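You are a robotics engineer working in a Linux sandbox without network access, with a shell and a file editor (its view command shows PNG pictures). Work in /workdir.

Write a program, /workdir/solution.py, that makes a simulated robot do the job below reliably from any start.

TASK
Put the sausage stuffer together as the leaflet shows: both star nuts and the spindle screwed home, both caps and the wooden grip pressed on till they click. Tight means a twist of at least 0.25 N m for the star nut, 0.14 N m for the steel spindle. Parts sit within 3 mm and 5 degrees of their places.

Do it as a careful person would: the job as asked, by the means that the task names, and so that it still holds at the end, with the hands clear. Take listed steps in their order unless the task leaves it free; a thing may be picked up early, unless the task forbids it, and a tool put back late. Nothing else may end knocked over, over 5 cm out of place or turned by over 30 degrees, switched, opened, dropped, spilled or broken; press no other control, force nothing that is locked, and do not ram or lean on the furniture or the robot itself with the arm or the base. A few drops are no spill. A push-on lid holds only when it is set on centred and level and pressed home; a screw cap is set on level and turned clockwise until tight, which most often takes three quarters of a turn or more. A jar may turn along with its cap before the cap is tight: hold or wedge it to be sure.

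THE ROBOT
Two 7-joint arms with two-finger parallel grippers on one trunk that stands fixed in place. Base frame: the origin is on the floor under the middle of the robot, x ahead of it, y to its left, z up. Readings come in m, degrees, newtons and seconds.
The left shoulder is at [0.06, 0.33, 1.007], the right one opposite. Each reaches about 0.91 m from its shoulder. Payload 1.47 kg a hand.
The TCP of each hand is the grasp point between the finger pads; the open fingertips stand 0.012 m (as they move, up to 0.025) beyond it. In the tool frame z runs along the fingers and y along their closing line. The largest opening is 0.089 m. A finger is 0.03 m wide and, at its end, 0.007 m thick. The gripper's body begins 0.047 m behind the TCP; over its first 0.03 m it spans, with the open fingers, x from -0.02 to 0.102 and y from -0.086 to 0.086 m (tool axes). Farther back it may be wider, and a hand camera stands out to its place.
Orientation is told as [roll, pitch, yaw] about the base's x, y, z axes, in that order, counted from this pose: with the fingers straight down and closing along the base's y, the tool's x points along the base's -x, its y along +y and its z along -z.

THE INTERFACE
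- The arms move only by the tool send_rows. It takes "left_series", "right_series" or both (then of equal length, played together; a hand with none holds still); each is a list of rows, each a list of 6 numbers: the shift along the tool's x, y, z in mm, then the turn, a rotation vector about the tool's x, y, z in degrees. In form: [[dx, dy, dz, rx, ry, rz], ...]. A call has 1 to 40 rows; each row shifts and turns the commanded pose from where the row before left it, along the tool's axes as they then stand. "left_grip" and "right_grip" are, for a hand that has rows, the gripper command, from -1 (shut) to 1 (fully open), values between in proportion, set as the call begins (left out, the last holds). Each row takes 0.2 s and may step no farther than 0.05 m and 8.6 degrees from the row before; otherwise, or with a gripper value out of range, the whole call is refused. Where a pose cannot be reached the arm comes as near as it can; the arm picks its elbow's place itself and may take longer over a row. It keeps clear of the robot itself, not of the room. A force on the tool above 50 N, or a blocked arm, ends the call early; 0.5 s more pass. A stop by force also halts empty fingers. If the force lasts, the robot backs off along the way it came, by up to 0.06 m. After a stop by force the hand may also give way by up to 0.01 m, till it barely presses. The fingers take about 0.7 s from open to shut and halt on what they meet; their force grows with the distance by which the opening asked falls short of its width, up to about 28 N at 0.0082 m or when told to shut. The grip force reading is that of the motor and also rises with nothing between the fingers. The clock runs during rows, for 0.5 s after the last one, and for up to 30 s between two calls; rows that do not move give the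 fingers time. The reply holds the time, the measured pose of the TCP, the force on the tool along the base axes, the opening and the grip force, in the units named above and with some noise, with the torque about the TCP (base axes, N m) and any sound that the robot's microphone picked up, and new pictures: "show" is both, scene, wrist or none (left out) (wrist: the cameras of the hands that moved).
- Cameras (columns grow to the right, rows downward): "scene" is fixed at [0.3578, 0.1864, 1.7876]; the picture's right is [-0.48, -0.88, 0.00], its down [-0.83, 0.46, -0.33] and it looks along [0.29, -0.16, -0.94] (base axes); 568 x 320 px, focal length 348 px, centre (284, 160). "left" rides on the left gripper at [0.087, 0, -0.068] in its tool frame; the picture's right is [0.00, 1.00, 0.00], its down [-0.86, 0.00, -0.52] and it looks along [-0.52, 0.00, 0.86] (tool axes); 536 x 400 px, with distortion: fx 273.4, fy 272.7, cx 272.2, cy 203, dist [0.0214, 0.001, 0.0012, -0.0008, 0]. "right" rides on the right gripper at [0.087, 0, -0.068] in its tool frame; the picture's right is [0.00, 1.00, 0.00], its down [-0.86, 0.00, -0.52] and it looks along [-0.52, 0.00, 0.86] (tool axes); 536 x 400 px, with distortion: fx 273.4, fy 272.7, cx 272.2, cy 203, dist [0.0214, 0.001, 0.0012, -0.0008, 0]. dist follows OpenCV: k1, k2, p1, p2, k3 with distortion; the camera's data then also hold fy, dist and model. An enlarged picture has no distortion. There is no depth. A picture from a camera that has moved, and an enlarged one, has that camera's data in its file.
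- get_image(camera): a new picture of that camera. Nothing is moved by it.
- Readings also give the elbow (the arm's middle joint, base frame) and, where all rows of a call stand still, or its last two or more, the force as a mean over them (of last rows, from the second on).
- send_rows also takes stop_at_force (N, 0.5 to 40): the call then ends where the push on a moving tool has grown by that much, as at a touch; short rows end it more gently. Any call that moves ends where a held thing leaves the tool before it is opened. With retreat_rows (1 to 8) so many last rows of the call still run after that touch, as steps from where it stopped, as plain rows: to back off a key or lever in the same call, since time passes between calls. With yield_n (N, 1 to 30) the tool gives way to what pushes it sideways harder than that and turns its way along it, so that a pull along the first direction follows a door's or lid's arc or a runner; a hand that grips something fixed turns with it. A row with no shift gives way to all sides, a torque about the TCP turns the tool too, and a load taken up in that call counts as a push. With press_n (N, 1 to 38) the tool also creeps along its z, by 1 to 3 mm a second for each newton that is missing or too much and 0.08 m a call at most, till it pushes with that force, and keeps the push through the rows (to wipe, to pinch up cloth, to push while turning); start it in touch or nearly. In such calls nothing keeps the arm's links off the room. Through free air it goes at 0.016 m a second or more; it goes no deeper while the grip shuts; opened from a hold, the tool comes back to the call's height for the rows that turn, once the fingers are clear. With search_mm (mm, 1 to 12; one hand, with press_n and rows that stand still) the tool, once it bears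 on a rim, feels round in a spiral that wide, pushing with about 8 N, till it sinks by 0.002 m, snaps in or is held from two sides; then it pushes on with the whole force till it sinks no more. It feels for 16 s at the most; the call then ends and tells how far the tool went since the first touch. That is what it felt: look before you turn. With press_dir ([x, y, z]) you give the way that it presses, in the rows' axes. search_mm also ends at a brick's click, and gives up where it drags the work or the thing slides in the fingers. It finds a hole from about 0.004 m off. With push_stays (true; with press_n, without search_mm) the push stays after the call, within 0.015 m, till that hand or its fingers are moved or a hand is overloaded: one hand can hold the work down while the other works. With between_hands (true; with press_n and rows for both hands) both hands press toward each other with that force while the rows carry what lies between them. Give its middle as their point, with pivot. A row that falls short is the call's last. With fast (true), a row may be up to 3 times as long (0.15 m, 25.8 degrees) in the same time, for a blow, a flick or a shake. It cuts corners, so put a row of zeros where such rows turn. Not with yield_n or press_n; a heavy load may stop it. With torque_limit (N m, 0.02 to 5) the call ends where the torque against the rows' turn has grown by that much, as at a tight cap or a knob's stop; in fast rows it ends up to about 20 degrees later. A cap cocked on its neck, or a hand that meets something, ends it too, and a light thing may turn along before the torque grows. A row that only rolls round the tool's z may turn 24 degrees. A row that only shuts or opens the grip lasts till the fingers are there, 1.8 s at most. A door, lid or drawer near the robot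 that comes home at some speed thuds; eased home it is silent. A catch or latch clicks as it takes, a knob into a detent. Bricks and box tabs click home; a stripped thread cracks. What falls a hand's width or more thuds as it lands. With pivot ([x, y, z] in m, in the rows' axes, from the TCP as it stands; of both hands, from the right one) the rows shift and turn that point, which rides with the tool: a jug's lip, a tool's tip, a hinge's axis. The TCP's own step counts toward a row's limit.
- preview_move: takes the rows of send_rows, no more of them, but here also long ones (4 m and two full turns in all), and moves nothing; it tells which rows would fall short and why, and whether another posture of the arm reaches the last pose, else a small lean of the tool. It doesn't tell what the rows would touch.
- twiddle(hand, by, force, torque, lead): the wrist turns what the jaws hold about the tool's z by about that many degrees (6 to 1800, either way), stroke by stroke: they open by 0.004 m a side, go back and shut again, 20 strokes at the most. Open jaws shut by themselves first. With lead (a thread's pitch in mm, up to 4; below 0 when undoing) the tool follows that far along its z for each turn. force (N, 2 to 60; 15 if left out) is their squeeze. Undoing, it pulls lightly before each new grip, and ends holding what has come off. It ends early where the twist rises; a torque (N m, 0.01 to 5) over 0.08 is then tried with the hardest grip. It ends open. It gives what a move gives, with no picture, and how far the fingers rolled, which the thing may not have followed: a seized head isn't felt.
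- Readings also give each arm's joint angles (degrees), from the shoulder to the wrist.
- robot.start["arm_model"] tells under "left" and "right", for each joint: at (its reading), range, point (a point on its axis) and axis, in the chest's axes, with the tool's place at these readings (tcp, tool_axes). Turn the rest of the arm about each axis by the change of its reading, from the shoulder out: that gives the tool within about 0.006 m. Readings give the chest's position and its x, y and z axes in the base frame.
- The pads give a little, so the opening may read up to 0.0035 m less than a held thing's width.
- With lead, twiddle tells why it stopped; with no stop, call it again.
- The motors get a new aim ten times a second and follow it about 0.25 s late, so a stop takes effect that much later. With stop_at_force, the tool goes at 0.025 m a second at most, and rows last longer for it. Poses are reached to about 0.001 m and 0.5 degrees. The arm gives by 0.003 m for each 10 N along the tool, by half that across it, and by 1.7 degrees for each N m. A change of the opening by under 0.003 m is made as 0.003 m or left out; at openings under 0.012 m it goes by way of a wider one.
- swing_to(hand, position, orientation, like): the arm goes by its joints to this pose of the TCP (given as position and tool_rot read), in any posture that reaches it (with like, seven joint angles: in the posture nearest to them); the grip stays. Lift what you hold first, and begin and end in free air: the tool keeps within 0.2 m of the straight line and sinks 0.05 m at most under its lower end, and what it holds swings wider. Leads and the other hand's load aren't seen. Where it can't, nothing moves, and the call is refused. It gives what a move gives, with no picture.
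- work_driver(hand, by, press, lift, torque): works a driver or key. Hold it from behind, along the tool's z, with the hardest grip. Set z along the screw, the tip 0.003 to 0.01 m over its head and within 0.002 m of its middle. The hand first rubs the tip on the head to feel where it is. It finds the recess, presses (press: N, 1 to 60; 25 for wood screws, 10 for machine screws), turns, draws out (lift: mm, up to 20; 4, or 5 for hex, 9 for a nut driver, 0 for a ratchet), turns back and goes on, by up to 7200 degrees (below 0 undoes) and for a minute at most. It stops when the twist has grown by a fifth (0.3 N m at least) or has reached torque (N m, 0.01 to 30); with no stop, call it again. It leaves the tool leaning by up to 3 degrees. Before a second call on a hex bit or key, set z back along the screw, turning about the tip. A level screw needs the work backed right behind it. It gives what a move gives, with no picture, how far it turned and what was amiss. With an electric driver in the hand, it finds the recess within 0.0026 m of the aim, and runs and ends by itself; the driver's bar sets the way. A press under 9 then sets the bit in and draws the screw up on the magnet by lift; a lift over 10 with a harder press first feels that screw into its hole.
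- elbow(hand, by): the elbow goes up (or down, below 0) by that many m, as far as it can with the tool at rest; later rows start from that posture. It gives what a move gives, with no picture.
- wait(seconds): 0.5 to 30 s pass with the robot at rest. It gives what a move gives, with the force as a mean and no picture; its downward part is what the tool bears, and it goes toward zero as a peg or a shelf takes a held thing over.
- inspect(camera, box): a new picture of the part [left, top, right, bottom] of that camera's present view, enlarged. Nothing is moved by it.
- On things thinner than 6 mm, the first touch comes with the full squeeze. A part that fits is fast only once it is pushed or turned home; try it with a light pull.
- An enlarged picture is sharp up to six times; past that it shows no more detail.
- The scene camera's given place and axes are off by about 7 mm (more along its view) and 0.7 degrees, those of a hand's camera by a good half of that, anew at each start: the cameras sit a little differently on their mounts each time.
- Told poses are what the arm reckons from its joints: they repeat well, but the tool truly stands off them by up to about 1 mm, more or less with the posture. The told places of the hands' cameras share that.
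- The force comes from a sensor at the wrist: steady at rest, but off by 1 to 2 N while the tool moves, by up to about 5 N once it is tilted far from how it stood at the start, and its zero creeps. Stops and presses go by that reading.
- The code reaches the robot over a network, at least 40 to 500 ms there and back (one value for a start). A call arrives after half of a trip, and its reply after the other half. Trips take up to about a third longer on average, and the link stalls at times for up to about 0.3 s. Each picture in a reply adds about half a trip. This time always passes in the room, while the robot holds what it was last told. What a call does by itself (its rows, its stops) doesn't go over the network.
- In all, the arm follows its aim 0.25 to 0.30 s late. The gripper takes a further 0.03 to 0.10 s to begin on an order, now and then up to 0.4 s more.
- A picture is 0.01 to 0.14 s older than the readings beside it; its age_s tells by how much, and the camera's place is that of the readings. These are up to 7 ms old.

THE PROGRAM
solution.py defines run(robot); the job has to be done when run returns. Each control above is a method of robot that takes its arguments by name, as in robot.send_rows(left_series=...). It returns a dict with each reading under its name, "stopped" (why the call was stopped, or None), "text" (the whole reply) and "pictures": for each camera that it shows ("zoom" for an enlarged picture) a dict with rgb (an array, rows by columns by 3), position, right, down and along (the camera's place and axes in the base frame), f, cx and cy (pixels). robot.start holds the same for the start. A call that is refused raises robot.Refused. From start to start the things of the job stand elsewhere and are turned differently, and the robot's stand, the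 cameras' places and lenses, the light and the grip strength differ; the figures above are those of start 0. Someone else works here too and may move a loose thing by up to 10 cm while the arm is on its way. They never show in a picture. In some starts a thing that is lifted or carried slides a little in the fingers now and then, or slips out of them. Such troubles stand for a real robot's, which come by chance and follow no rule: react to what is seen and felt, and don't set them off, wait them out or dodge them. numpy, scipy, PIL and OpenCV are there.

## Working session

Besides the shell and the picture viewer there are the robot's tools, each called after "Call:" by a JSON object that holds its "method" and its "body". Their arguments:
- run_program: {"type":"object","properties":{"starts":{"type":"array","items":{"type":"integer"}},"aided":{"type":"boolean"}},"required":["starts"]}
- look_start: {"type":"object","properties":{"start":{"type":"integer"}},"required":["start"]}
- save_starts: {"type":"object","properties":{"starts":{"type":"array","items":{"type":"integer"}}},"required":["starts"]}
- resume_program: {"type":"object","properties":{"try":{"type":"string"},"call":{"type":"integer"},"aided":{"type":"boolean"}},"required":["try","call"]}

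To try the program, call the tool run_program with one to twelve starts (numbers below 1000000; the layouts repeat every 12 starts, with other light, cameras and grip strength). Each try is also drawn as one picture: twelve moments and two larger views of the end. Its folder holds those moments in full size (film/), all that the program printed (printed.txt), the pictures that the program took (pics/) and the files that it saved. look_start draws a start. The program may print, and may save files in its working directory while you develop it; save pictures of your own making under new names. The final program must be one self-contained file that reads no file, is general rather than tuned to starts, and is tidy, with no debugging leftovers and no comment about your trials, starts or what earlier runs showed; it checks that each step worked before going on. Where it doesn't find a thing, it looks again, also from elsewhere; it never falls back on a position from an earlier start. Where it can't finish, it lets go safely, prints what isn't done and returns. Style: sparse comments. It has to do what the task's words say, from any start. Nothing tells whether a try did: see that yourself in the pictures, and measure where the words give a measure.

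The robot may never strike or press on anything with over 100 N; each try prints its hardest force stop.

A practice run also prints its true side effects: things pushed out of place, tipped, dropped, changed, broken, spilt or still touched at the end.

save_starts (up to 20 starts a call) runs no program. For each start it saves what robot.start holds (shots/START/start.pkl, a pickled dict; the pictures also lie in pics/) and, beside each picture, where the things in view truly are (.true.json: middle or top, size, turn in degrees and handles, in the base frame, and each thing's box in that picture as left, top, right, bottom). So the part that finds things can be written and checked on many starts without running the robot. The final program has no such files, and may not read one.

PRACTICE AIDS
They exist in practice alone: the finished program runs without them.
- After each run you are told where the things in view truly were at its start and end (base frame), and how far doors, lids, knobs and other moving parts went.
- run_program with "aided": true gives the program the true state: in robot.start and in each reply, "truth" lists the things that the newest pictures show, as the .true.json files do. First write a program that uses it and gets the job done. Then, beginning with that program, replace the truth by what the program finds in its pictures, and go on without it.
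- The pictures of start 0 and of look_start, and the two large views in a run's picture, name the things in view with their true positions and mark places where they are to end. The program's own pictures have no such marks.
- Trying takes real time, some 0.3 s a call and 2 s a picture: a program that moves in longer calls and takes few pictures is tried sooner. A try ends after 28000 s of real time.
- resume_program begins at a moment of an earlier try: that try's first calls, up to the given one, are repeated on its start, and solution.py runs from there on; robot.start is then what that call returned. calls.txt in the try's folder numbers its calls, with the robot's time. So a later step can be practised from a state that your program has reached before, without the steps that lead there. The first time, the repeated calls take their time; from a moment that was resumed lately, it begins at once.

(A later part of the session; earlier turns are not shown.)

```bash
cd /workdir && cat src/d_vision.py src/e_arm.py
```

```text
# ---------------------------------------------------------------- pictures

# Middle and spread of log(red / green), log(blue / green) and log(brightness), with the table's wood as the reference.
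TABLE_TONE = np.array([153, 128, 89])
TONES = {"green": ((-0.32, -0.18, 4.5), (0.13, 0.10, 0.5)), "pink": ((0.31, -0.11, 4.8), (0.12, 0.08, 0.5)),
         "white": ((0.02, -0.08, 5.3), (0.07, 0.10, 0.3)), "black": ((0.0, -0.01, 3.9), (0.10, 0.12, 0.75)),
         "yellow": ((0.24, -1.45, 4.95), (0.14, 0.80, 0.7)), "red": ((1.05, -0.14, 4.9), (0.50, 0.20, 0.7)),
         "wood": ((0.33, -0.58, 4.9), (0.11, 0.20, 0.5)), "steel": ((0.0, -0.04, 5.0), (0.09, 0.12, 0.7)),
         "blue": ((-0.24, 0.17, 4.7), (0.12, 0.12, 0.7)), "table": ((0.18, -0.36, 4.9), (0.09, 0.18, 0.7))}
SEEN = 0.2  # the least support by picture edges at which a thing counts as seen


def camera_of(picture):
    return frame(picture["along"], picture["down"], picture["position"])


def thinned(items, most):
    return items if len(items) <= most else items[(spread(most) * len(items)).astype(int)]


def batches(items, most):
    return np.array_split(items, len(items) // most + 1)


def slopes_of(rgb):
    soft = cv2.GaussianBlur(rgb.astype(np.float32), (0, 0), 0.9)
    light = cv2.blur(soft.mean(2), (21, 21))[..., None] + 30
    return [cv2.Sobel(soft, -1, dx, 1 - dx, scale=1 / 8) / light for dx in (1, 0)]


def balance(rgb):
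    """The gains that give the table's wood, the warmest large surface in the picture, its usual colour."""
    samples = cv2.blur(rgb, (3, 3))[::3, ::3].reshape(-1, 3) + 4.0
    warmth = np.log(samples[:, 0] / samples[:, 2]) * (samples[:, 0] > 70)
    return TABLE_TONE / np.median(samples[warmth > np.percentile(warmth, 92) - 0.15], 0)


class View:
    """A picture with its camera, and the (shape, pose) pairs that always stand in its way."""

    def __init__(self, picture, camera, screens=(), gains=None):
        self.rgb, self.f = picture["rgb"], picture["f"]
        self.soft, self.gains = cv2.GaussianBlur(self.rgb, (0, 0), 0.8), balance(self.rgb) if gains is None else gains
        self.centre = np.array([picture["cx"], picture["cy"]]) - 0.5
        self.camera, self.screens = camera, list(screens)
        self.size = np.array(self.rgb.shape[1::-1])
        self.slopes = [np.int16(slope * 5000) for slope in slopes_of(self.rgb)]
        self.maps = None

    @property
    def eye(self):
        return self.camera[:3, 3]

    def pixels(self, points):
        p = (points - self.eye) @ self.camera[:3, :3]
        return self.centre + self.f * p[..., :2] / np.maximum(p[..., 2:], MM)

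    def likeness(self, colour, points):
        """How well the picture matches the colour at each point, from 0 to 1."""
        middle, scatter = np.float32(TONES[colour])
        uv = np.clip(self.pixels(points) + 0.5, 0, self.size - 1).astype(int)
        red, green, blue = np.float32((self.soft[uv[:, 1], uv[:, 0]] + 4.0) * self.gains).T
        away = (np.log([red / green, blue / green, np.maximum(np.maximum(red, green), blue)]).T - middle) / scatter
        return 1 / (1 + np.square(dot(away * away, away * away)))

    def frames(self, points):
        uv = self.pixels(points)
        return ((uv > 4) & (uv < self.size - 5)).all(1)

    def shows(self, points, screens=()):
        seen = self.frames(points)
        for shape, T in [*screens, *self.screens]:
            if seen.any():
                back = inv(T)
                seen[seen] = ~shape.hides(apply(back, points[seen]), apply(back, self.eye))
        return seen

    def edges(self, group, screens=(), most=400):
        """Points and tangents of the edges that this view shows of a group of (shape, pose) pairs."""
        found = []
        for shape, T in group:
            rows = shape.edges[shape.outline(apply(inv(T), self.eye))] @ T[:3, :3].T
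            rows[:, 0] += T[:3, 3]
            found.append(thinned(rows[self.frames(rows[:, 0])], most))
        points, tangents, *normals = np.concatenate(found).transpose(1, 0, 2)
        seen = self.shows(points + 0.3 * MM * unit(sum(normals)), [*group, *screens])
        seen &= norm(np.cross(unit(points - self.eye), tangents)) > 0.2
        return points[seen], tangents[seen]

    def trace(self, points, tangents, reach):
        """For each model edge point: its side direction, the picture edge's offset along it, and that edge's weight."""
        side = unit(np.cross(points - self.eye, tangents))
        uv = self.pixels(points)
        along = unit(self.pixels(points + 1e-4 * tangents) - uv)
        normal = along[:, ::-1] * [1, -1]
        scale = dot(self.pixels(points + 1e-4 * side) - uv, normal) / 1e-4 + 1e-9
        span = int(np.clip(np.ceil(reach * np.median(np.abs(scale))), 2, 60)) + 1
        paces = np.arange(-span, span + 1)
        grid = uv[:, None] + normal[:, None] * paces[:, None]
        stride = (along * np.maximum(np.abs(scale) * MM, 2)[:, None])[:, None]
        gx, gy = (sum(cv2.remap(slope, np.float32(grid + k * stride), None, cv2.INTER_LINEAR) / 15000 for k in (-1, 0, 1))
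                  for slope in self.slopes)
        strength, skew = (norm(gx * d[:, :1, None] + gy * d[:, 1:, None]) for d in (normal, along))
        left, mid, right = strength[:, :-2], strength[:, 1:-1], strength[:, 2:]
        clear = np.maximum(mid - 2 * skew[:, 1:-1] - 0.006, 0)
        weight = clear / (clear + 0.02) * ((mid > left) & (mid >= right))
        best = np.arange(len(uv)), np.argmax(weight * np.exp(-1.5 * (paces[1:-1] / span) ** 2), 1)
        peak = 0.5 * (left[best] - right[best]) / np.minimum(left[best] - 2 * mid[best] + right[best], -1e-9)
        return side, (paces[1:-1][best[1]] + np.clip(peak, -1, 1)) / scale, weight[best]

    def response(self, points, tangents, offsets):
        """For each offset: the summed strength of like-running picture edges near the shifted points."""
        if self.maps is None:
            size = self.size * min(1.0, np.median(norm(points - self.eye)) / (self.f * 0.5 * MM))
            gx, gy = slopes_of(cv2.resize(self.rgb, size.astype(int), interpolation=cv2.INTER_AREA))
            maps = []
            for c, s, _ in level(np.arange(12) * 15.0).tolist():
                clear = np.maximum(norm(gy * c - gx * s) - 1.5 * norm(gx * c + gy * s) - 0.006, 0)
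                maps.append(cv2.GaussianBlur(cv2.dilate(255 * clear / (clear + 0.03), None), (0, 0), 1.0))
            self.maps = np.array(maps).astype(np.uint8)
        size = np.array(self.maps.shape[:0:-1])
        runs = np.round(heading(self.pixels(points + 1e-4 * tangents) - self.pixels(points)) / 15).astype(int) % 12
        spots = (np.clip((self.pixels(points + some[:, None]) + 0.5) * (size / self.size), 0, size - 1).astype(int)
                 for some in batches(offsets, 500))
        return np.concatenate([self.maps[runs, uv[..., 1], uv[..., 0]].sum(1) for uv in spots]) / 255


def scan(group, offsets, views, screens=()):
    """The score and motion of the offset at which a group's edges meet most picture edges."""
    total, count = np.zeros(len(offsets)), 15
    for view in views:
        points, tangents = view.edges(group, screens, 150)
        if len(points):
            total += view.response(points, tangents, offsets)
            count += len(points)
    return total.max() / count, shift(offsets[total.argmax()])


def leeway(millimetres, degrees, axes=np.eye(4)):
    """How firmly a fit is held to its first guess: the standard deviations along and about the given axes."""
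    both = np.kron(np.eye(2), axes[:3, :3])
    return both @ np.diag(np.r_[np.multiply(millimetres, MM), np.radians(degrees)] ** -2.0) @ both.T


def refine(group, views, firmness, screens=(), reaches=(3, 3, 2, 2, 1.2, 1.2, 0.7, 0.7), sway=0.002):
    """Fits a rigid group of (shape, pose) pairs to the picture edges. Gives its edges' support and its first pose.

    Each view as a whole may be off by the share sway of its distance."""
    about = apply(group[0][1], group[0][0].middle)
    state, support, found = np.zeros(6), 0.0, []
    for i, reach in enumerate(np.multiply(reaches, MM)):
        motion = nudged(np.eye(4), state, about)
        if i % 2 == 0:
            moved, back = [(shape, motion @ T) for shape, T in group], inv(motion)
            found = [(view, *view.edges(moved, screens)) for view in views]
        H, g, hits, count = firmness.copy(), -firmness @ state, 0.0, 5
        for view, points, tangents in found:
            if len(points):
                points = apply(motion @ back, points)
                side, offset, weight = view.trace(points, tangents, reach)
                distance = np.median(norm(points - view.eye))
                weight = weight / (1 + (offset / max(reach / 2, 2 * distance / view.f)) ** 2) ** 2
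                hits, count = hits + weight.sum(), count + len(points)
                J = np.c_[side, np.cross(points - about - state[:3], side), offset]
                N = J.T @ (J * weight[:, None]) / (0.3 * MM + distance / view.f) ** 2
                N -= N[:, :3] @ np.linalg.solve(N[:3, :3] + np.eye(3) / (sway * distance) ** 2, N[:3])
                H, g = H + N[:6, :6], g + N[:6, 6]
        state += np.linalg.solve(H, g)
        support = hits / count
    return support, nudged(group[0][1], state, about)


# ---------------------------------------------------------------- arms

UPPER, FORE, WRIST = mm(52.5, 0, 293), mm(-77.5, 0, 342.5), mm(-76, 0, 246.8)
LIMITS = np.radians([[-175, -116, -175, -3, -175, -95, -175], [175, 118, 175, 181, 175, 178, 175]])
STRETCH = 0.643
OPEN = 88.8 * MM
PICTURE = np.array([536, 400])
MOUNT = frame([-0.5175, 0, 0.8557], [-0.8557, 0, -0.5175], mm(86.54, 0, -67.7))
DOWN = np.diag([-1.0, 1.0, -1.0])


def steps(poses, length=0.04, degrees=8.0):
    path = []
    for A, B in zip(poses, poses[1:]):
        distance, rotation = gap(A, B)
        count = int(np.ceil(max(distance / length, rotation / degrees, 1e-9)))
        path += [between(A, B, (i + 1) / count) for i in range(count)]
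    return path


class Linkage:
    """Kinematics of one arm; joint angles in radians, all counted the right-handed way."""

    def __init__(self, shoulder):
        self.shoulder = shoulder

    def forward(self, q):
        R, p = np.eye(3), self.shoulder
        points, axes = [], []
        for j, (c, s) in enumerate(zip(np.cos(q), np.sin(q))):
            points.append(p)
            axes.append(R[:, 2 - j % 2])
            R = R @ ([[c, 0, s], [0, 1, 0], [-s, 0, c]] if j % 2 else [[c, -s, 0], [s, c, 0], [0, 0, 1]])
            p = p + R @ {2: UPPER, 3: FORE, 5: WRIST}.get(j, np.zeros(3))
        return pose(R * [-1, -1, 1], p), np.array(points), np.array(axes)

    def follow(self, q, path):
        """The postures that the arm takes along a path, or None where it would fall short."""
        postures = []
        for T in path:
            for _ in range(15):
                now, points, axes = self.forward(q)
                error = np.r_[T[:3, 3] - now[:3, 3], 0.2 * rotvec(T[:3, :3] @ now[:3, :3].T)]
                if norm(error) < 0.3 * MM:
                    break
                J = np.c_[np.cross(axes, now[:3, 3] - points), 0.2 * axes]
                q = q + J @ np.linalg.solve(J.T @ J + 5e-5 * np.eye(6), error)
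            if norm(error) > MM or (q < LIMITS[0] + 0.08).any() or (q > LIMITS[1] - 0.08).any():
                return None
            postures.append(q)
        return postures

    def strain(self, q4, q5, q6, q7, elbow, wrist):
        reach = wrist - self.shoulder
        sideways = unit(np.cross(Z, reach)) * np.sign(self.shoulder[1])
        raised = unit(Z - unit(reach) * unit(reach)[..., 2:])
        swivel = np.arctan2(dot(elbow - self.shoulder, sideways), dot(elbow - self.shoulder, raised))
        by_trunk = np.clip((0.30 - norm(reach[..., :2])) / 0.03, 0, 3) * np.clip((0.08 - reach[..., 2]) / 0.04, 0, 3)
        return (((swivel - 0.03) / 0.9) ** 2 + (q5 / 2.0) ** 4 + (q7 / 2.6) ** 8 + np.exp(-(q6 / 0.25) ** 2)
                + (q6 < 0) * (0.7 + (q6 / 1.2) ** 4) + (q6 / 2.5) ** 8 + (q4 / 2.8) ** 16 + by_trunk
                + np.exp((norm(reach) - STRETCH) / 0.006))

    def at_ease(self, q, best, least):
        """Whether a posture is much like the best one for its pose, or hardly more strained."""
        return np.abs(q - best)[3:].max() < 1.2 or self.strain(*q[3:], *self.forward(q)[1][3:5]) < least + 0.7

    @staticmethod
    def wound_up(q):
        """Whether the shoulder works turned about, where it soon runs into its stops."""
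        return np.cos(q[0]) + np.cos(q[2]) < -0.5 and abs(q[1]) > 0.35

    def solve(self, poses):
        """For each pose: the least strain (infinite out of reach), its posture, and points along its forearm."""
        poses = np.reshape(poses, (-1, 4, 4))
        rolls = np.radians(np.arange(-160, 161, 10))
        outward = np.einsum("nij,kj->nki", poses[:, :3, :3], level(-np.degrees(rolls)))
        wrists = (poses[:, :3, 3] - WRIST[2] * poses[:, :3, 2])[:, None] + WRIST[0] * outward
        lengths = norm(wrists - self.shoulder)
        n, k = np.nonzero((lengths < STRETCH) & (lengths > 0.2))
        a, b, length = norm(UPPER), norm(FORE), lengths[n, k]
        line = (wrists[n, k] - self.shoulder) / length[:, None]
        fore = np.arccos((length ** 2 + b * b - a * a) / (2 * length * b)) - np.arctan(FORE[0] / FORE[2])
        upper = np.arccos((length ** 2 + a * a - b * b) / (2 * length * a)) + np.arctan(UPPER[0] / UPPER[2])
        A, B = dot(poses[n, :3, 2], line), dot(outward[n, k], line)
        solvable = np.tile(np.flatnonzero(np.hypot(A, B) > np.abs(np.cos(fore))), 2)
        n, k, line, fore, upper, A, B = (v[solvable] for v in (n, k, line, fore, upper, A, B))
        z, u = poses[n, :3, 2], outward[n, k]
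        q6 = np.arctan2(B, A) + np.repeat([-1, 1], len(n) // 2) * np.arccos(np.cos(fore) / np.hypot(A, B))
        forearm = np.cos(q6)[:, None] * z + np.sin(q6)[:, None] * u
        hinge, knuckle = unit(np.cross(line, forearm)), np.cross(u, z)
        q5 = np.arctan2(dot(knuckle, np.cross(forearm, hinge)), dot(knuckle, hinge))
        arm = np.cos(upper)[:, None] * line - np.sin(upper)[:, None] * np.cross(hinge, line)
        elbow = self.shoulder + UPPER[2] * arm + UPPER[0] * np.cross(hinge, arm)
        strain = self.strain(fore + upper, q5, q6, rolls[k], elbow, wrists[n, k])
        order = np.argsort(strain)
        best = order[np.unique(n[order], return_index=True)[1]]
        best = best[strain[best] < 7]
        arm, hinge = arm[best], hinge[best]
        pivot = unit(np.cross(Z, arm))
        pivot *= np.sign(dot(pivot, hinge + Y))[:, None]
        costs, postures = np.full(len(poses), np.inf), np.zeros((len(poses), 7))
        costs[n[best]] = strain[best]
        postures[n[best]] = np.c_[np.arctan2(-pivot[:, 0], pivot[:, 1]), np.arctan2(dot(arm, np.cross(pivot, Z)), arm[:, 2]),
                                  np.arctan2(dot(hinge, np.cross(arm, pivot)), dot(hinge, pivot)),
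                                  (fore + upper)[best], q5[best], q6[best], rolls[k[best]]]
        forearms = np.tile(self.shoulder + Z, (len(poses), 6, 1))
        forearms[n[best]] = wrists[n[best], k[best], None] - forearm[best, None] * np.linspace(0, 0.3, 6)[:, None]
        return costs, postures, forearms

    def drawn_in(self, T):
        """The pose, moved toward the shoulder as far as the reach demands."""
        outward = level(np.arange(-150, 151, 10)) @ T[:3, :3].T
        for _ in range(40):
            reach = T[:3, 3] - WRIST[2] * T[:3, 2] - self.shoulder
            if norm(reach + WRIST[0] * outward).min() < STRETCH - 0.006:
                break
            T = shift(-0.004 * unit(reach * [1, 1, 0])) @ T
        return T

    def upward(self, T, height, length=0.02):
        return [self.drawn_in(stage) for stage in steps([T, lifted(T, height)], length)]


class Arm(Linkage):
    def __init__(self, robot, side):
        sign = 1 if side == "left" else -1
        super().__init__(np.array(robot.start["chest position"]) + [0.06, 0.33 * sign, 0])
        self.robot, self.side = robot, side
        self.signs = np.resize([-sign, 1], 7)
        self.rest = frame(-Z, level(20 * sign - 90), self.shoulder + 0.34 * level(20 * sign) + 0.1 * Z)
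        self.mount, self.mount_support, self.gains = MOUNT, 0.0, 1.0
        self.held = self.held_width = self.room = None
        self.hold, self.clicked = np.eye(4), False
        self.read(robot.start)
        self.aim = self.tool

    def read(self, reply):
        rotation = Rotation.from_euler("xyz", reply[self.side + "_tool_rot"], degrees=True)
        self.tool = pose(rotation.as_matrix() @ DOWN, reply[self.side + "_position"])
        self.q = np.radians(reply[self.side + "_joint angles"]) * self.signs
        self.force, self.torque = np.array(reply[self.side + "_force"]), np.array(reply[self.side + "_torque"])
        self.width = reply[self.side + "_gripper_width"]
        self.clicked |= any(word in str(reply.get("heard")) for word in ("snap", "click"))
        if self.held and self.width < self.held_width - min(5.5 * MM, self.held_width / 2):
            part, self.aim = self.held, self.tool
            self.take(None)
            raise Trouble(f"the {part.name} slipped out of the fingers", part)
        return reply

    @property
    def calibrated(self):
        return self.mount_support > 0.6

    def twist(self, point):
        """The torque on the tool about the upright axis through a point."""
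        return self.torque[2] + np.cross(self.tool[:3, 3] - point, self.force)[2]

    def take(self, part, hold=np.eye(4)):
        self.held, self.hold, self.held_width = part, hold, self.width

    def call(self, control, **arguments):
        reply = self.read(getattr(self.robot, control)(hand=self.side, **arguments))
        self.aim = self.tool
        return reply

    def run(self, path, opening=None, **options):
        """Sends a path of poses as rows. Gives the reason for a stop, if there was one."""
        if opening is not None:
            options[self.side + "_grip"] = float(np.clip(2 * opening / OPEN - 1, -1, 1))
        for i in range(0, len(path), 40):
            poses = np.array([self.aim, *path[i:i + 40]])
            moves = inv(poses[:-1]) @ poses[1:]
            rows = np.c_[moves[:, :3, 3] / MM, np.degrees(rotvec(moves))].round(4).tolist()
            reply = self.read(self.robot.send_rows(**{self.side + "_series": rows}, **options))
            self.aim = poses[-1]
            if "on the row's line" in reply["text"]:
                self.aim = min(steps(poses, 0.2 * MM, 0.3), key=lambda T: np.dot(gap(T, self.tool), [1, MM]))
            elif reply["stopped"] or "is now the measured one" in reply["text"]:
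                self.aim = self.tool
            lost = "press_n" in options or "yield_n" in options or not alike(self.aim, self.tool, 10 + norm(self.force), 4)
            self.aim = between(self.aim, self.tool, 1.0 if lost else 0.25 * (norm(self.force) < 2))
            if reply["stopped"]:
                return reply["stopped"]
        return None

    def move(self, *poses, length=0.04, degrees=8.0, **options):
        return self.run(steps([self.aim, *poses], length, degrees), **options)

    def glide(self, *poses, **options):
        stopped = self.move(*poses, **options)
        if stopped:
            raise Trouble(f"the {self.side} arm was stopped: {stopped}")

    def climb(self, height, length=0.02):
        self.glide(*self.upward(self.aim, height, length))

    def jaws(self, opening):
        self.run([self.aim], opening)

    def settle(self):
        self.read(self.robot.wait(seconds=0.5))

    def swing(self, T, goal):
        """Goes by the joints to a pose high in free air and a posture, in stages if need be."""
        for count in (1, 2, 4):
            posture, start = self.q, self.aim
            with suppress(self.robot.Refused):
                for share in (np.arange(count) + 1) / count:
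                    q = posture + (goal - posture) * share
                    rotation = (self.forward(q)[0] if share < 1 else T)[:3, :3] @ DOWN
                    self.call("swing_to", position=between(start, T, share)[:3, 3].tolist(),
                              orientation=Rotation.from_matrix(rotation).as_euler("xyz", degrees=True).tolist(),
                              like=np.degrees(q * self.signs).tolist())
                return

    def snap(self, box):
        return self.robot.inspect(camera=self.side, box=[float(v) for v in box])["pictures"]["zoom"]

    def view_of(self, picture, position, gains=None):
        tool = pose((camera_of(picture) @ inv(MOUNT))[:3, :3], position)
        screens = [(finger_shape(round(self.width / MM / 0.4) * 0.4), tool)]
        if self.held:
            screens.append((self.held.shape, tool @ self.hold))
        return View(picture, tool @ self.mount, screens, gains)

    def sighted(self, T, points):
        """Pixels, and pixels per metre, of those points that the camera has in its picture at this tool pose."""
        p = apply(inv(T @ self.mount), points)
        scale = 273 / np.maximum(p[:, 2:], MM)
        uv = PICTURE / 2 + [4, 3] + scale * p[:, :2]
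        within = ((uv > 5) & (uv < PICTURE - 5)).all(1)
        return uv[within], scale[within]

    def backed(self, T, points):
        """The pose, drawn back along the fingers till the camera has a fair share of the points in its picture."""
        poses = [T @ shift(-Z * back) for back in np.arange(0, 0.15, 0.02)]
        return max(poses, key=lambda T: min(len(self.sighted(T, points)[0]), len(points) / 3))

    def look(self, points, margin=12 * MM):
        """An enlarged view of the points, taken at rest."""
        self.settle()
        uv, scale = self.sighted(self.tool, points)
        if not len(uv):
            raise Trouble(f"the {self.side} camera could not be brought to bear")
        low, high = (uv - margin * scale).min(0), (uv + margin * scale).max(0)
        half = PICTURE / 2 * np.clip(((high - low) / PICTURE).max(), 1 / 6, 0.97)
        middle = np.clip((low + high) / 2, half, PICTURE - half)
        return self.view_of(self.snap([*(middle - half), *(middle + half)]), self.tool[:3, 3], self.gains)

    def panorama(self):
        """The whole picture at twice the resolution, pieced together from four enlargements, and the tool's place."""
        size = 2 * PICTURE - 40
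        whole = {"f": 546.0, "cx": size[0] / 2 + 8, "cy": size[1] / 2 + 6}
        canvas = np.zeros((*size[::-1], 3), np.float32)
        filled = np.zeros(size[::-1], bool)
        for corner in np.array([(0, 0), (1, 0), (0, 1), (1, 1)]) * PICTURE * 0.48:
            tile = self.snap([*corner, *(corner + PICTURE * 0.52)])
            k = whole["f"] / tile["f"]
            warp = np.c_[k * np.eye(2), [whole[c] - 0.5 - k * (tile[c] - 0.5) for c in ("cx", "cy")]]
            piece = cv2.warpAffine(tile["rgb"].astype(np.float32), warp, size, borderMode=cv2.BORDER_REPLICATE) + 1
            covers = cv2.warpAffine(np.ones(tile["rgb"].shape[:2]), warp, size) > 0.99
            if (covers & filled).any():
                piece *= canvas[covers & filled].mean(0) / piece[covers & filled].mean(0)
            canvas[covers] = piece[covers]
            filled |= covers
        return {**tile, **whole, "rgb": np.clip(canvas, 0, 255).astype(np.uint8)}, self.tool[:3, 3]

    def calibrate(self, pictures):
        """Finds how the camera sits on its mount from the outline of the open fingers."""
        views = [View(picture, MOUNT) for picture in pictures]
        across = np.arange(-15, 15.1, 1.5)
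        offsets = lattice(across, across, np.arange(-28, 28.1, 2)) @ MOUNT[:3, :3].T * MM
        rough = scan([(FINGER_EDGES, np.eye(4))], offsets, views)[1]
        support, fine = refine([(FINGER_EDGES, rough)], views, leeway([10] * 3, [1] * 3),
                               reaches=(1.5, 1.5, 1, 1, 0.6, 0.6, 0.4, 0.4), sway=1e-5)
        if support > self.mount_support and not self.calibrated:
            self.mount, self.mount_support = inv(fine) @ MOUNT, support
```

```bash
cd /workdir && cat src/f_bench.py src/g_plan.py
```

```text
# ---------------------------------------------------------------- the bench

TABLE, BOARD_TOP = 0.720, 0.728
CELL, CORNER, CELLS = 1.5 * MM, np.array([-0.24, -0.66]), np.array([500, 880])
SEARCH_ORDER = "green", "pink", "white", "black", "red", "yellow", "steel", "wood"
FOUND = 0.13


def disc(radius):
    span = np.arange(-int(radius), int(radius) + 1)
    return (np.hypot(span, span[:, None]) <= radius).astype(np.uint8)


def nearest(views, T, count=4):
    return sorted(views, key=lambda view: norm(view.eye - T[:3, 3]))[:count]


def raised(points, height):
    return np.c_[points[:, :2], np.broadcast_to(height, len(points))]


class Bench:
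    """What is known of the table: its boards, the parts on it, and a relief of all their heights."""

    def __init__(self, origin, parts):
        self.origin, self.back, self.parts = origin, inv(origin), parts
        self.boards, self.misses = [], []
        self.places = apply(origin, raised(CORNER + CELL * lattice(*map(np.arange, CELLS)), 0))
        self.floor = np.full(CELLS, TABLE, np.float32)
        self.fixed, self.bed = self.floor.copy(), self.floor.copy()
        self.barred = np.zeros(CELLS, bool)

    def cells(self, points):
        index = np.clip((apply(self.back, points)[..., :2] - CORNER) / CELL + 0.5, 0, CELLS - 1).astype(int)
        return index[..., 0], index[..., 1]

    def group(self, part, T):
        """The shapes and poses of a part at this pose and of all that is fitted to it."""
        return [(part.shape, T)] + [pair for p in self.parts if p.parent is part for pair in self.group(p, T @ p.place)]

    def others(self, *parts):
        """The shapes and poses of all but these parts and what is fitted to them."""
        def apart(part):
            return part not in parts and (apart(part.parent) if part.parent else part.place is not None)

        return [(part.shape, part.pose) for part in self.parts if apart(part)]

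    def heights(self, things, below):
        heights = below.copy()
        for shape, T in things:
            points = apply(T, shape.dense)
            np.maximum.at(heights, self.cells(points), points[:, 2].astype(np.float32))
        return cv2.morphologyEx(heights, cv2.MORPH_CLOSE, None)

    def ground(self, part, below):
        """The relief that a part can lie on; after an upset that includes the stuffer."""
        base = self.parts[0]
        return self.heights(self.group(base, base.place), below) if part.upset and base.place is not None else below

    def plan_view(self, views, colour, heights, wanted):
        """For each wanted cell of the table: how well the views agree that the colour is there at its height."""
        plan, heights = np.zeros(CELLS, np.float32), cv2.dilate(heights, np.ones((15, 15))).ravel()
        for cells in batches(np.flatnonzero(wanted), 30000):
            points = raised(self.places[cells], heights[cells])
            likes = np.array([view.likeness(colour, points) for view in views])
            likely = likes.max(0) > 0.2
            seen = np.array([view.shows(points[likely]) for view in views])
            plan.flat[cells[likely]] = (likes[:, likely] * seen).sum(0) / np.maximum(seen.sum(0), 1.5)
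        return plan

    def guesses(self, part, views, wanted):
        """Poses at which the part's colour patch, seen from above, matches the views."""
        found, floor = [], self.ground(part, self.floor)
        for tilt in part.rests + part.propped:
            rest = turn(Y, tilt)
            rest[2, 3] = -apply(rest, part.shape.cloud)[:, 2].min()
            skin = part.shape.skin[(part.shape.colours == part.colour) & (part.shape.skin[:, 1] @ rest[2, :3] > 0.3)]
            top = apply(rest, skin[~part.shape.hides(skin[:, 0] + MM * skin[:, 1], 10 * rest[2, :3]), 0])
            middle = top.mean(0)
            plan = self.plan_view(views, part.colour, floor + middle[2], wanted)
            left, near, width, depth = cv2.boundingRect(np.uint8(plan >= min(plan.max(), 0.2)))
            plan = plan[near:near + depth, left:left + width]
            size = int(norm(top - middle).max() / CELL) + 5
            span = 360 if tilt else part.folds and 360 / part.folds
            for yaw in spread(span / np.clip(150 / size, 3, 15)) * span:
                patch = np.zeros((2 * size + 1, 2 * size + 1), np.float32)
                index = (apply(turn(Z, yaw), top - middle)[:, :2] / CELL + size + 0.5).astype(int)
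                patch[index[:, 0], index[:, 1]] = 1
                patch = cv2.morphologyEx(patch, cv2.MORPH_CLOSE, disc(2))
                rim = cv2.dilate(patch, disc(4)) - cv2.dilate(patch, disc(1))
                match = np.zeros(CELLS, np.float32)
                match[near:near + depth, left:left + width] = cv2.filter2D(
                    plan, -1, patch / patch.sum() - 0.8 * rim / rim.sum(), borderType=cv2.BORDER_CONSTANT)
                for _ in range(3 if span else 10):
                    i, j = np.unravel_index(match.argmax(), CELLS)
                    spot = raised(self.places[[match.argmax()]], floor[i, j])[0]
                    found.append((match[i, j], pose(self.origin[:3, :3], spot) @ turn(Z, yaw) @ shift(-middle * [1, 1, 0]) @ rest))
                    match[max(i - 8, 0):i + 9, max(j - 8, 0):j + 9] = -1
        best = max(score for score, _ in found)
        return [T for score, T in found if score > max(0.1, best * (0.6 if part.colour != "steel" else 0.35))]

    def settled(self, shape, T, bed):
        """The pose, tipped and lowered till it lies on the bed."""
        centre, leans = apply(T, shape.centroid), np.radians(lattice(*[np.arange(-15, 15.1, 0.75)] * 2))
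        points = apply(T, shape.dense)
        points = thinned(points[points[:, 2] < points[:, 2].min() + 15 * MM], 1500)
        sunk = bed[self.cells(points)] - points[:, 2]
        sunk[sunk > 15 * MM] = sunk.min()
        lifts = np.concatenate([(sunk - some @ (points - centre)[:, :2].T).max(1) for some in batches(leans, 200)])
        best = np.argmin(lifts + 2 * MM * norm(leans))
        return nudged(T, np.array([0, 0, lifts[best], leans[best, 1], -leans[best, 0], 0]), centre)

    def steady(self, part):
        """Whether a loose part stands on its whole foot."""
        foot = apply(part.pose, part.shape.cloud[part.shape.cloud[:, 2] < 0.5 * MM])
        return (foot[:, 2] - self.bed[self.cells(foot)]).max() < 3 * MM

    def fitted(self, part, T, views, firmness, screens, **options):
        """Refines a part's pose. What is fitted to it helps with that only while the two are still to be moved as one."""
        group = self.group(part, T)
        own = len(group) if part.host and not part.parent else 1
        return refine(group[:own], views, firmness, screens + group[own:], **options)

    def rested(self, part, T, views, screens):
        """Fits a part as it would come to lie, unless a free fit is clearly better. Gives support and pose."""
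        free_support, free = self.fitted(part, T, views, leeway([5, 5, 4], [6, 6, 10]), screens)
        support, T, bed = 0.0, free, self.ground(part, self.bed)
        for _ in range(2):
            excess = min(angle(T[:3, 2], Z) - np.array(part.rests + part.propped), key=abs)
            T = turn(np.cross(T[:3, 2], Z) + 1e-9 * X, excess, apply(T, part.shape.middle)) @ T
            support, T = self.fitted(part, self.settled(part.shape, T, bed), views, leeway([5, 5, 0.3], [0.05, 0.05, 10]), screens)
        leaning = angle(free[:3, 2], T[:3, 2]) > 2 or gap(free, T)[1] > 5
        return (free_support, free) if part.grasps and free_support > (1.12 if leaning else 1.5) * support else (support, T)

    def seated(self, part, views):
        """Fits a part somewhere on the way into its seat. Gives support and pose."""
        seat, screens = part.host.pose @ part.seat, self.others(part)
        heights = Z * np.arange(-2 * MM, min(part.entry + 4 * MM, 0.04), MM)[:, None]
        starts = [seat @ turn(Z, yaw) for yaw in (range(0, 360 // part.folds, 10) if part.thread else [0])]
        starts += [scan(self.group(part, T), heights, views, screens)[1] @ T for T in starts]
        firmness = leeway([0.7, 0.7, 2], [0.05, 0.05, 10])
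        return max((refine(self.group(part, T), views, firmness, screens) for T in starts), key=first)

    def keyed(self, part, T, views, screens):
        """Turns a nearly symmetric part so that its pins lie where the views show them."""
        if not part.key:
            return T
        pins, count = part.key
        turned = [T @ turn(Z, 360 * k / count) for k in range(count)]
        scores = [scan([(pins, P), *self.group(part, P)[1:]], np.zeros((1, 3)), views, [(part.shape, P), *screens])[0]
                  for P in turned]
        return turned[np.argmax(scores)]

    def agreement(self, part, T, views, screens):
        """How far the part's surface shows its colour, and the ground round it that of table, board or base."""
        def share(colours, points, normals, unseen):
            facing = [points[dot(normals, unit(view.eye - points)) > 0.3] for view in views]
            seen = [p[view.shows(p, self.group(part, T) + screens)] for view, p in zip(views, facing)]
            likes = np.concatenate([np.max([view.likeness(c, p) for c in colours], 0) for view, p in zip(views, seen)])
            return (likes.sum() + 10 * unseen) / (len(likes) + 10)

        skin = thinned(part.shape.skin[part.shape.colours == part.colour], 600)
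        points, normals = apply(T, skin[:, 0] + 0.3 * MM * skin[:, 1]), skin[:, 1] @ T[:3, :3].T
        ground = points + 12 * MM * level(137.5 * np.arange(len(points)))
        ground = raised(ground, np.minimum(self.ground(part, self.floor)[self.cells(ground)] + MM, TABLE + 0.024))
        bare = share(("table", "blue", "green"), ground, Z, 0.7) * max(view.frames(ground).mean() for view in views)
        plain = normals[:, 2] > (0.3 if part.colour == "steel" else -0.5)
        return np.sqrt(share([part.colour], points[plain], normals[plain], 0)) * min(bare / 0.7, 1) ** 2

    def rated(self, part, T, views, screens, least=FOUND):
        """Fits a part near a pose. Gives a score, 0 if too poor and lower where a close look missed it, and the pose."""
        support, T = self.rested(part, T, views, screens)
        centre = apply(T, part.shape.centroid)
        possible = not self.barred[self.cells(centre)] and self.ground(part, self.floor)[self.cells(centre)] < centre[2] + 2 * MM
        score = support * self.agreement(part, T, views, screens) * possible
        misses = sum(name == part.name and norm(spot - apply(T, part.shape.middle)) < 0.02 for name, spot in self.misses)
        return score * (score > least) * 0.5 ** misses, T

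    def seek(self, part, views, least=FOUND):
        """The best score and pose for a part among the cells that nothing known takes up."""
        screens = self.others(part)
        taken = (self.heights(screens, self.fixed) > self.ground(part, self.fixed) + 2 * MM) | self.barred
        offsets = lattice(*[np.linspace(-1, 1, 9) * (3 * MM + part.shape.radius / 12)] * 2, np.arange(-8, 9, 4) * MM)
        trials = [(*scan([(part.shape, T)], offsets, nearest(views, T, 2)), T) for T in self.guesses(part, views, ~taken)]
        trials = [(score, motion @ T) for score, motion, T in sorted(trials, key=lambda trial: -trial[0])]
        tried, results = [], [(0.0, None)]
        for _, T in trials:
            if len(tried) < 6 and not any(alike(T, other, 12, 20) for other in tried):
                tried.append(T)
                results.append(self.rated(part, T, nearest(views, T), screens, least))
        if part.seat is not None and part.host.root.place is not None:
            support, T = self.seated(part, views)
            score = support * self.agreement(part, T, views, screens)
            results.append((score * (score > least), T))
        score, T = max(results, key=first)
        return (score, self.keyed(part, T, views, screens)) if score else (0.0, None)

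    def map_boards(self, views):
        boards = []
        for _ in range(2):
            T = self.seek(Part("board", BOARD, "blue", 2), views)[1]
            if T is None:
                raise Trouble("a board was not found")
            boards.append(T if T[:3, 0] @ self.origin[:3, 1] < 0 else T @ turn(Z, 180))
            on_it = (np.abs(apply(inv(T), raised(self.places, TABLE))[:, :2]) < BOARD.cloud.max(0)[:2]).all(1)
            self.floor.flat[on_it] = self.fixed.flat[on_it] = BOARD_TOP
            self.barred.flat[on_it] = True
        self.boards = sorted(boards, key=lambda T: T[:3, 3] @ self.origin[:3, 1])
        self.bed = self.heights([(CRADLE, self.boards[1])], self.floor)
        self.fixed = self.heights([(PEGS, self.boards[0])], self.bed)

    def map_table(self, views):
        wood = np.uint8(self.plan_view(views, "table", self.floor, np.ones(CELLS)) > 0.4)
        hull = cv2.convexHull(cv2.findNonZero(cv2.morphologyEx(wood, cv2.MORPH_OPEN, disc(4)) | (self.floor > TABLE + MM)))
        self.barred |= cv2.fillConvexPoly(np.zeros(CELLS, np.uint8), hull, 1) == 0

    def map_leaflet(self, views):
        """Enters the standing leaflet as a ramp that rises behind the near edge of its white face."""
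        flat = apply(self.back, self.places)[:, :2]
        behind = ((flat[:, 0] > 0.12) & (np.abs(flat[:, 1]) < 0.45)).reshape(CELLS)
        white = cv2.morphologyEx(np.uint8(self.plan_view(views, "white", self.floor, behind) > 0.25), cv2.MORPH_CLOSE, disc(5))
        for contour in cv2.findContours(white, cv2.RETR_EXTERNAL, cv2.CHAIN_APPROX_SIMPLE)[0]:
            hull = CORNER + CELL * cv2.approxPolyDP(cv2.convexHull(contour), 3, True)[:, 0, ::-1]
            a, b = max(zip(hull, np.roll(hull, -1, 0)), key=lambda side: side[1][1] - side[0][1])
            if norm(b - a) > 0.11:
                along = unit(b - a)
                depth = (flat - a) @ [along[1], -along[0]] + 5 * MM
                under = (depth > 0) & (np.abs((flat - (a + b) / 2) @ along) < max(0.43 - norm(b - a) / 2, 0.22))
                self.fixed.flat[under] = TABLE + np.minimum(0.02 + 1.4 * depth[under], 0.27)
        self.fixed.flat[(flat[:, 0] < -0.15) & (flat[:, 1] > 0.5)] = TABLE + 0.3
        self.barred = cv2.dilate(np.uint8((self.fixed > BOARD_TOP + MM) & (self.floor < BOARD_TOP - MM)), disc(8)) > 0

    def update(self, views):
        """Seeks all loose parts; a known one keeps its pose unless the views speak clearly against it."""
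        if not self.boards:
            self.map_boards(views)
        self.map_leaflet(views)
        self.map_table(views)
        loose = sorted((part for part in self.parts if not part.parent),
                       key=lambda part: (SEARCH_ORDER.index(part.colour), -len(part.shape.cloud)))
        known = {part: self.rated(part, part.place, nearest(views, part.place), self.others(part))[0]
                 for part in loose if part.place is not None}
        for part, score in known.items():
            part.place = part.place if score else None
        for part in loose:
            if known.get(part, 0) < 0.35:
                score, T = self.seek(part, views)
                part.place = T if score > 1.3 * known.get(part, 0) else part.place

    def doubt(self, part):
        if part and not part.parent and part.place is not None:
            self.misses.append((part.name, apply(part.pose, part.shape.middle)))


# ---------------------------------------------------------------- planning

Move = namedtuple("Move", "cost arm grasps grasp index", defaults=[np.inf, None, None, None, None])
Relay = namedtuple("Relay", "cost move stop", defaults=[np.inf, Move(), None])
# Clearance sideways (cells) and upward (mm), and what it costs to go without it.
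MARGINS = ((1, 0.7, np.inf), (2, 1.3, 1.5), (4, 1.9, 0.6), (8, 4, 0.3))


def roll_of(T):
    """Which side of a lying part is down, in degrees about its own axis."""
    return heading(-T[2, :3]) if abs(T[2, 2]) < 0.7 else 0.0


class Planner:
    """Chooses grips and paths over the relief of all but the given parts."""

    def __init__(self, bench, *without):
        self.bench = bench
        self.heights = bench.heights(bench.others(*without), bench.fixed)
        self.layers = [cv2.dilate(self.heights, disc(cells)) + above * MM for cells, above, _ in MARGINS]
        self.arm_layer = cv2.dilate(self.heights, np.ones((71, 71))) + 0.06

    def sunk(self, layer, points):
        return (layer[self.bench.cells(points)] - points[..., 2]).max(-1)

    def clearing(self, points):
        """How far the points have to rise to be well clear of the relief."""
        return self.sunk(self.layers[-1], points)

    def headroom(self, arm, poses):
        """How far each tool pose has to rise for the hand to pass freely, and what it holds even if that slides."""
        need = self.clearing(apply(poses, hand_points(0, round(arm.width / MM)))) + 10 * MM
        for shape, T in self.bench.group(arm.held, arm.hold) if arm.held else []:
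            need = np.maximum(need, self.clearing(apply(poses @ T, thinned(shape.cloud, 500))) + 28 * MM)
        return need

    def beside(self, arm, T, distance):
        """A tool pose so far to one side of this one, where the hand can stay low."""
        bearings = np.array([0, 180, 40, -40, 140, -140])
        poses = np.array([shift(distance * level(heading(T[:3, 1]) + bearing)) @ T for bearing in bearings])
        costs = 3 * np.maximum(self.headroom(arm, poses), 0.02) + norm((poses - arm.aim)[:, :2, 3])
        return poses[np.argmin(costs + distance * (bearings % 180 > 0))]

    def cost(self, arm, poses, hand, lift=0.0):
        """What each tool pose costs in strain, lean and lack of room; it must also be in reach when lifted."""
        flat = np.reshape(poses, (-1, 4, 4))
        _, distinct, same = np.unique(flat.reshape(-1, 16).round(4) @ np.sqrt(np.arange(2, 18) + 0.3), True, True)
        flat, costs = flat[distinct], np.full(len(distinct), np.inf)
        near = (norm(flat[:, :3, 3] - WRIST[2] * flat[:, :3, 2] - arm.shoulder) < STRETCH - WRIST[0]) & (flat[:, 2, 2] < 0.1)
        for chunk in batches(np.flatnonzero(near), 120):
            strain, postures, forearms = arm.solve(flat[chunk])
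            if lift:
                strain = np.maximum(strain, arm.solve(lifted(flat[chunk], lift))[0])
            good = np.isfinite(strain) & (self.sunk(self.arm_layer, forearms) < 0)
            chunk, points = chunk[good], apply(flat[chunk[good]], hand)
            cells = self.bench.cells(points)
            costs[chunk] = strain[good] + (angle(flat[chunk, :3, 2], -Z) / 45) ** 1.5 + sum(
                np.where((layer[cells] > points[..., 2]).any(1), margin[2], 0) for layer, margin in zip(self.layers, MARGINS))
        return costs[same].reshape(np.shape(poses)[:-2])

    @staticmethod
    def fits(cloud, grasps, tool):
        """Whether the open hand comes down round these points, and shuts, without meeting them."""
        shut, wide = grasps.width + 1.5, grasps.opening - 2
        for boxes, heights in ((hand_boxes(shut, wide), [0]), (hand_boxes(wide, wide + 4), np.arange(-1.4, 45, 4))):
            points = apply(inv(tool), np.concatenate([cloud - Z * height * MM for height in heights]))
            boxes = boxes + np.array([(-1.2, 1.2), (0, 0), (0, 0)]) * MM
            if any(((points > box[:, 0]) & (points < box[:, 1])).all(1).any() for box in boxes):
                return False
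        return True

    def choose(self, arms, part, source, targets, entry, extra=0.0, stroke=0):
        """The cheapest way to bring a part from its pose to one of the targets, and there to turn it by a stroke."""
        cloud = np.concatenate([apply(T, shape.cloud) for shape, T in self.bench.group(part, source)])
        best = Move()
        for arm, grasps in product(arms, part.grasps):
            hand, poses = hand_points(grasps.width, grasps.opening), turn(Z, roll_of(source) * grasps.round) @ grasps.poses
            picks = grasps.costs + self.cost(arm, source @ poses, hand, 0.04) + 4 * (poses[:, :3, 1] @ source[2, :3]) ** 2
            usable = np.flatnonzero(picks < best.cost)
            if len(usable):
                places = np.max([self.cost(arm, (targets @ turn(Z, -spin))[:, None] @ poses[usable], hand, entry + 0.015)
                                 for spin in range(0, stroke + 1, 30)], 0)
                totals = places + np.reshape(extra, (-1, 1)) + picks[usable]
                for k in np.argsort(totals.min(0)):
                    if totals[:, k].min() < best.cost and self.fits(cloud, grasps, source @ poses[usable[k]]):
                        best = Move(totals[:, k].min(), arm, grasps, poses[usable[k]], totals[:, k].argmin())
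        return best

    def touch(self, arms, part):
        """The cheapest way to set the shut fingertips on a part's top."""
        tips = Grasps((0, 0, part.shape.dense[:, 2].max() / MM), 0, (0.1,), leans=range(0, 31, 5), offsets=(0,), room=0)
        costs = np.array([self.cost(arm, part.pose @ tips.poses, hand_points(0, 0), 0.02) for arm in arms])
        which, k = np.unravel_index(costs.argmin(), costs.shape)
        return Move(costs.min(), arms[which], tips, tips.poses[k]) if np.isfinite(costs.min()) else Move()

    def free_spots(self, arms, radius):
        """Level, empty places on or between the boards, the handiest first."""
        bench = self.bench
        uneven = cv2.morphologyEx(self.heights, cv2.MORPH_GRADIENT, None) > 2 * MM
        taken = self.heights > bench.floor + 2 * MM
        even, room = (CELL * cv2.distanceTransform(np.uint8(~mask), cv2.DIST_L2, 5).ravel() for mask in (uneven | taken, taken))
        inside = (np.abs(apply(bench.back, bench.places)[:, :2]) < np.array([0.13, 0.44]) - radius).all(1)
        reach = np.max([norm((bench.places - arm.shoulder)[:, :2]) for arm in arms], 0)
        costs = np.where(inside & (even > radius + 5 * MM), np.abs(reach - 0.56) - 2 * np.minimum(room - radius, 0.05), np.inf)
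        while np.isfinite(costs.min()):
            spot = bench.places[costs.argmin()]
            yield spot + Z * bench.floor.flat[costs.argmin()]
            costs[norm(bench.places - spot) < 0.05] = np.inf

    def stops(self, arms, part, T, tilt):
        """For each of a few free places: poses, turned all round, in which the part can be brought to lie there."""
        facet = 360 / (part.folds or 360)
        rest = turn(Y, tilt) @ turn(Z, -facet * round(roll_of(T) / facet))
        points = apply(rest, part.shape.cloud)
        foot = (points.min(0) + points.max(0) * [1, 1, 0]) / [2, 2, 1]
        for spot in islice(self.free_spots(arms, norm((points - foot)[:, :2]).max()), 4):
            yield np.array([shift(spot) @ turn(Z, yaw) @ shift(-foot) @ rest for yaw in range(0, 360, 30)])

    def parking(self, arm):
        """A pose nearby in which the held part can be set down as it sits in the fingers."""
        part, width = arm.held, round(arm.width / MM)
        stops = np.concatenate([[part.place], *(some for tilt in part.rests for some in self.stops([arm], part, arm.tool @ arm.hold, tilt))])
        tools = stops @ inv(arm.hold)
        costs = self.cost(arm, tools, hand_points(width, arm.room / MM), 0.04) + [np.dot(gap(T, arm.aim), [5, 0.02]) for T in tools]
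        costs[0] = 20
        return stops[np.argmin(costs + np.abs(angle(stops[:, :3, 2], Z) - angle(part.seats[0, :3, 2], Z)) / 30)]

    def relay(self, arms, part, onward):
        """The best stopover for a part; `onward` prices the rest of the way."""
        best = Relay()
        for tilt in part.rests:
            kinds = 12 if tilt else 12 // (part.folds or 12)
            for stops in self.stops(arms, part, part.pose, tilt):
                if best.cost > 6 and self.choose(arms, part, part.pose, stops, 0.02).cost < best.cost:
                    rests = np.tile([onward(stop) for stop in stops[:kinds]], 12 // kinds)
                    move = self.choose(arms, part, part.pose, stops, 0.02, 2 * rests)
                    best = min(best, Relay(move.cost - rests[move.index], move, stops[move.index]), key=first)
        return best

    def profile(self, arm, stations, low):
        """A path through the stations that rises over what is in the way, and stays low or else high where it may."""
        path = np.array([arm.aim, *steps([arm.aim, *stations], 0.015, 5)])
        apart = norm(path[:, None, :2, 3] - path[:, :2, 3])
        if low:
            path[1:-1, 2, 3] = path[:, 2, 3].min()
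        elif not arm.held:
            cruise = path[:, 2, 3] + TABLE + 0.16 - apply(path, hand_points(0, 0))[..., 2].min(1)
            ramps = (path[[0, -1], 2, 3] + 2 * np.maximum(apart[:, [0, -1]] - 0.02, 0)).min(1)
            path[:, 2, 3] = np.maximum(path[:, 2, 3], np.minimum(cruise, ramps))
        for _ in range(3):
            sunk = np.maximum(self.headroom(arm, path), self.sunk(self.arm_layer, arm.solve(path)[2]))
            need = np.maximum(path[:, 2, 3], (path[:, 2, 3] + sunk - 1.5 * np.maximum(apart - 0.015, 0)).max(1))
            need[-1] = path[-1, 2, 3] + max(sunk[-1], 0)
            path[:, 2, 3] = np.minimum(np.maximum.accumulate(need), np.maximum.accumulate(need[::-1])[::-1])
            path = np.array([arm.drawn_in(T) for T in path])
        return np.array(steps([arm.aim, *path], 0.025))

    def hazard(self, arm, path):
        """The length of a path, weighted by how far the held part would fall and whether it might miss the table."""
        if not arm.held:
            return 0.0
        points = apply(path @ arm.hold, thinned(arm.held.shape.cloud, 50))
        round_it = points.mean(1)[:, None] + 0.05 * level(np.arange(0, 360, 30))
        weights = np.minimum(points[..., 2].min(1) - TABLE, 0.12) + 0.4 * self.bench.barred[self.bench.cells(round_it)].mean(1)
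        return norm(np.diff(path[:, :3, 3], axis=0)) @ (weights[1:] + 0.02)

    def route(self, arm, goal, choosy):
        """A path that the arm can follow to the goal, or to above it; if choosy, one that ends in a good posture."""
        (least,), (posture,), _ = arm.solve(goal)
        by_joints = [(arm.forward(arm.q + (posture - arm.q) * share)[0][:3, :3], share) for share in np.arange(1, 8) / 8]
        far = arm.held and norm((goal - arm.aim)[:2, 3]) > 0.12
        ways = [[goal]] + [[shift(0.1 * level(bearing)) @ goal, goal] for bearing in range(0, 360, 45) if far]
        for stages, low in product(([], by_joints), (True, False)[not arm.held:]):
            paths = [self.profile(arm, [pose(R, between(arm.aim, way[0], share)[:3, 3]) for R, share in stages] + way, low)
                     for way in ways]
            for path in sorted(paths, key=lambda path: self.hazard(arm, path))[:2] + paths[:bool(far)]:
                postures = arm.follow(arm.q, path)
                if postures and (not choosy or arm.at_ease(postures[-1], posture, least) and (arm.held or not arm.wound_up(postures[-1]))):
                    return list(path)
        return None
```

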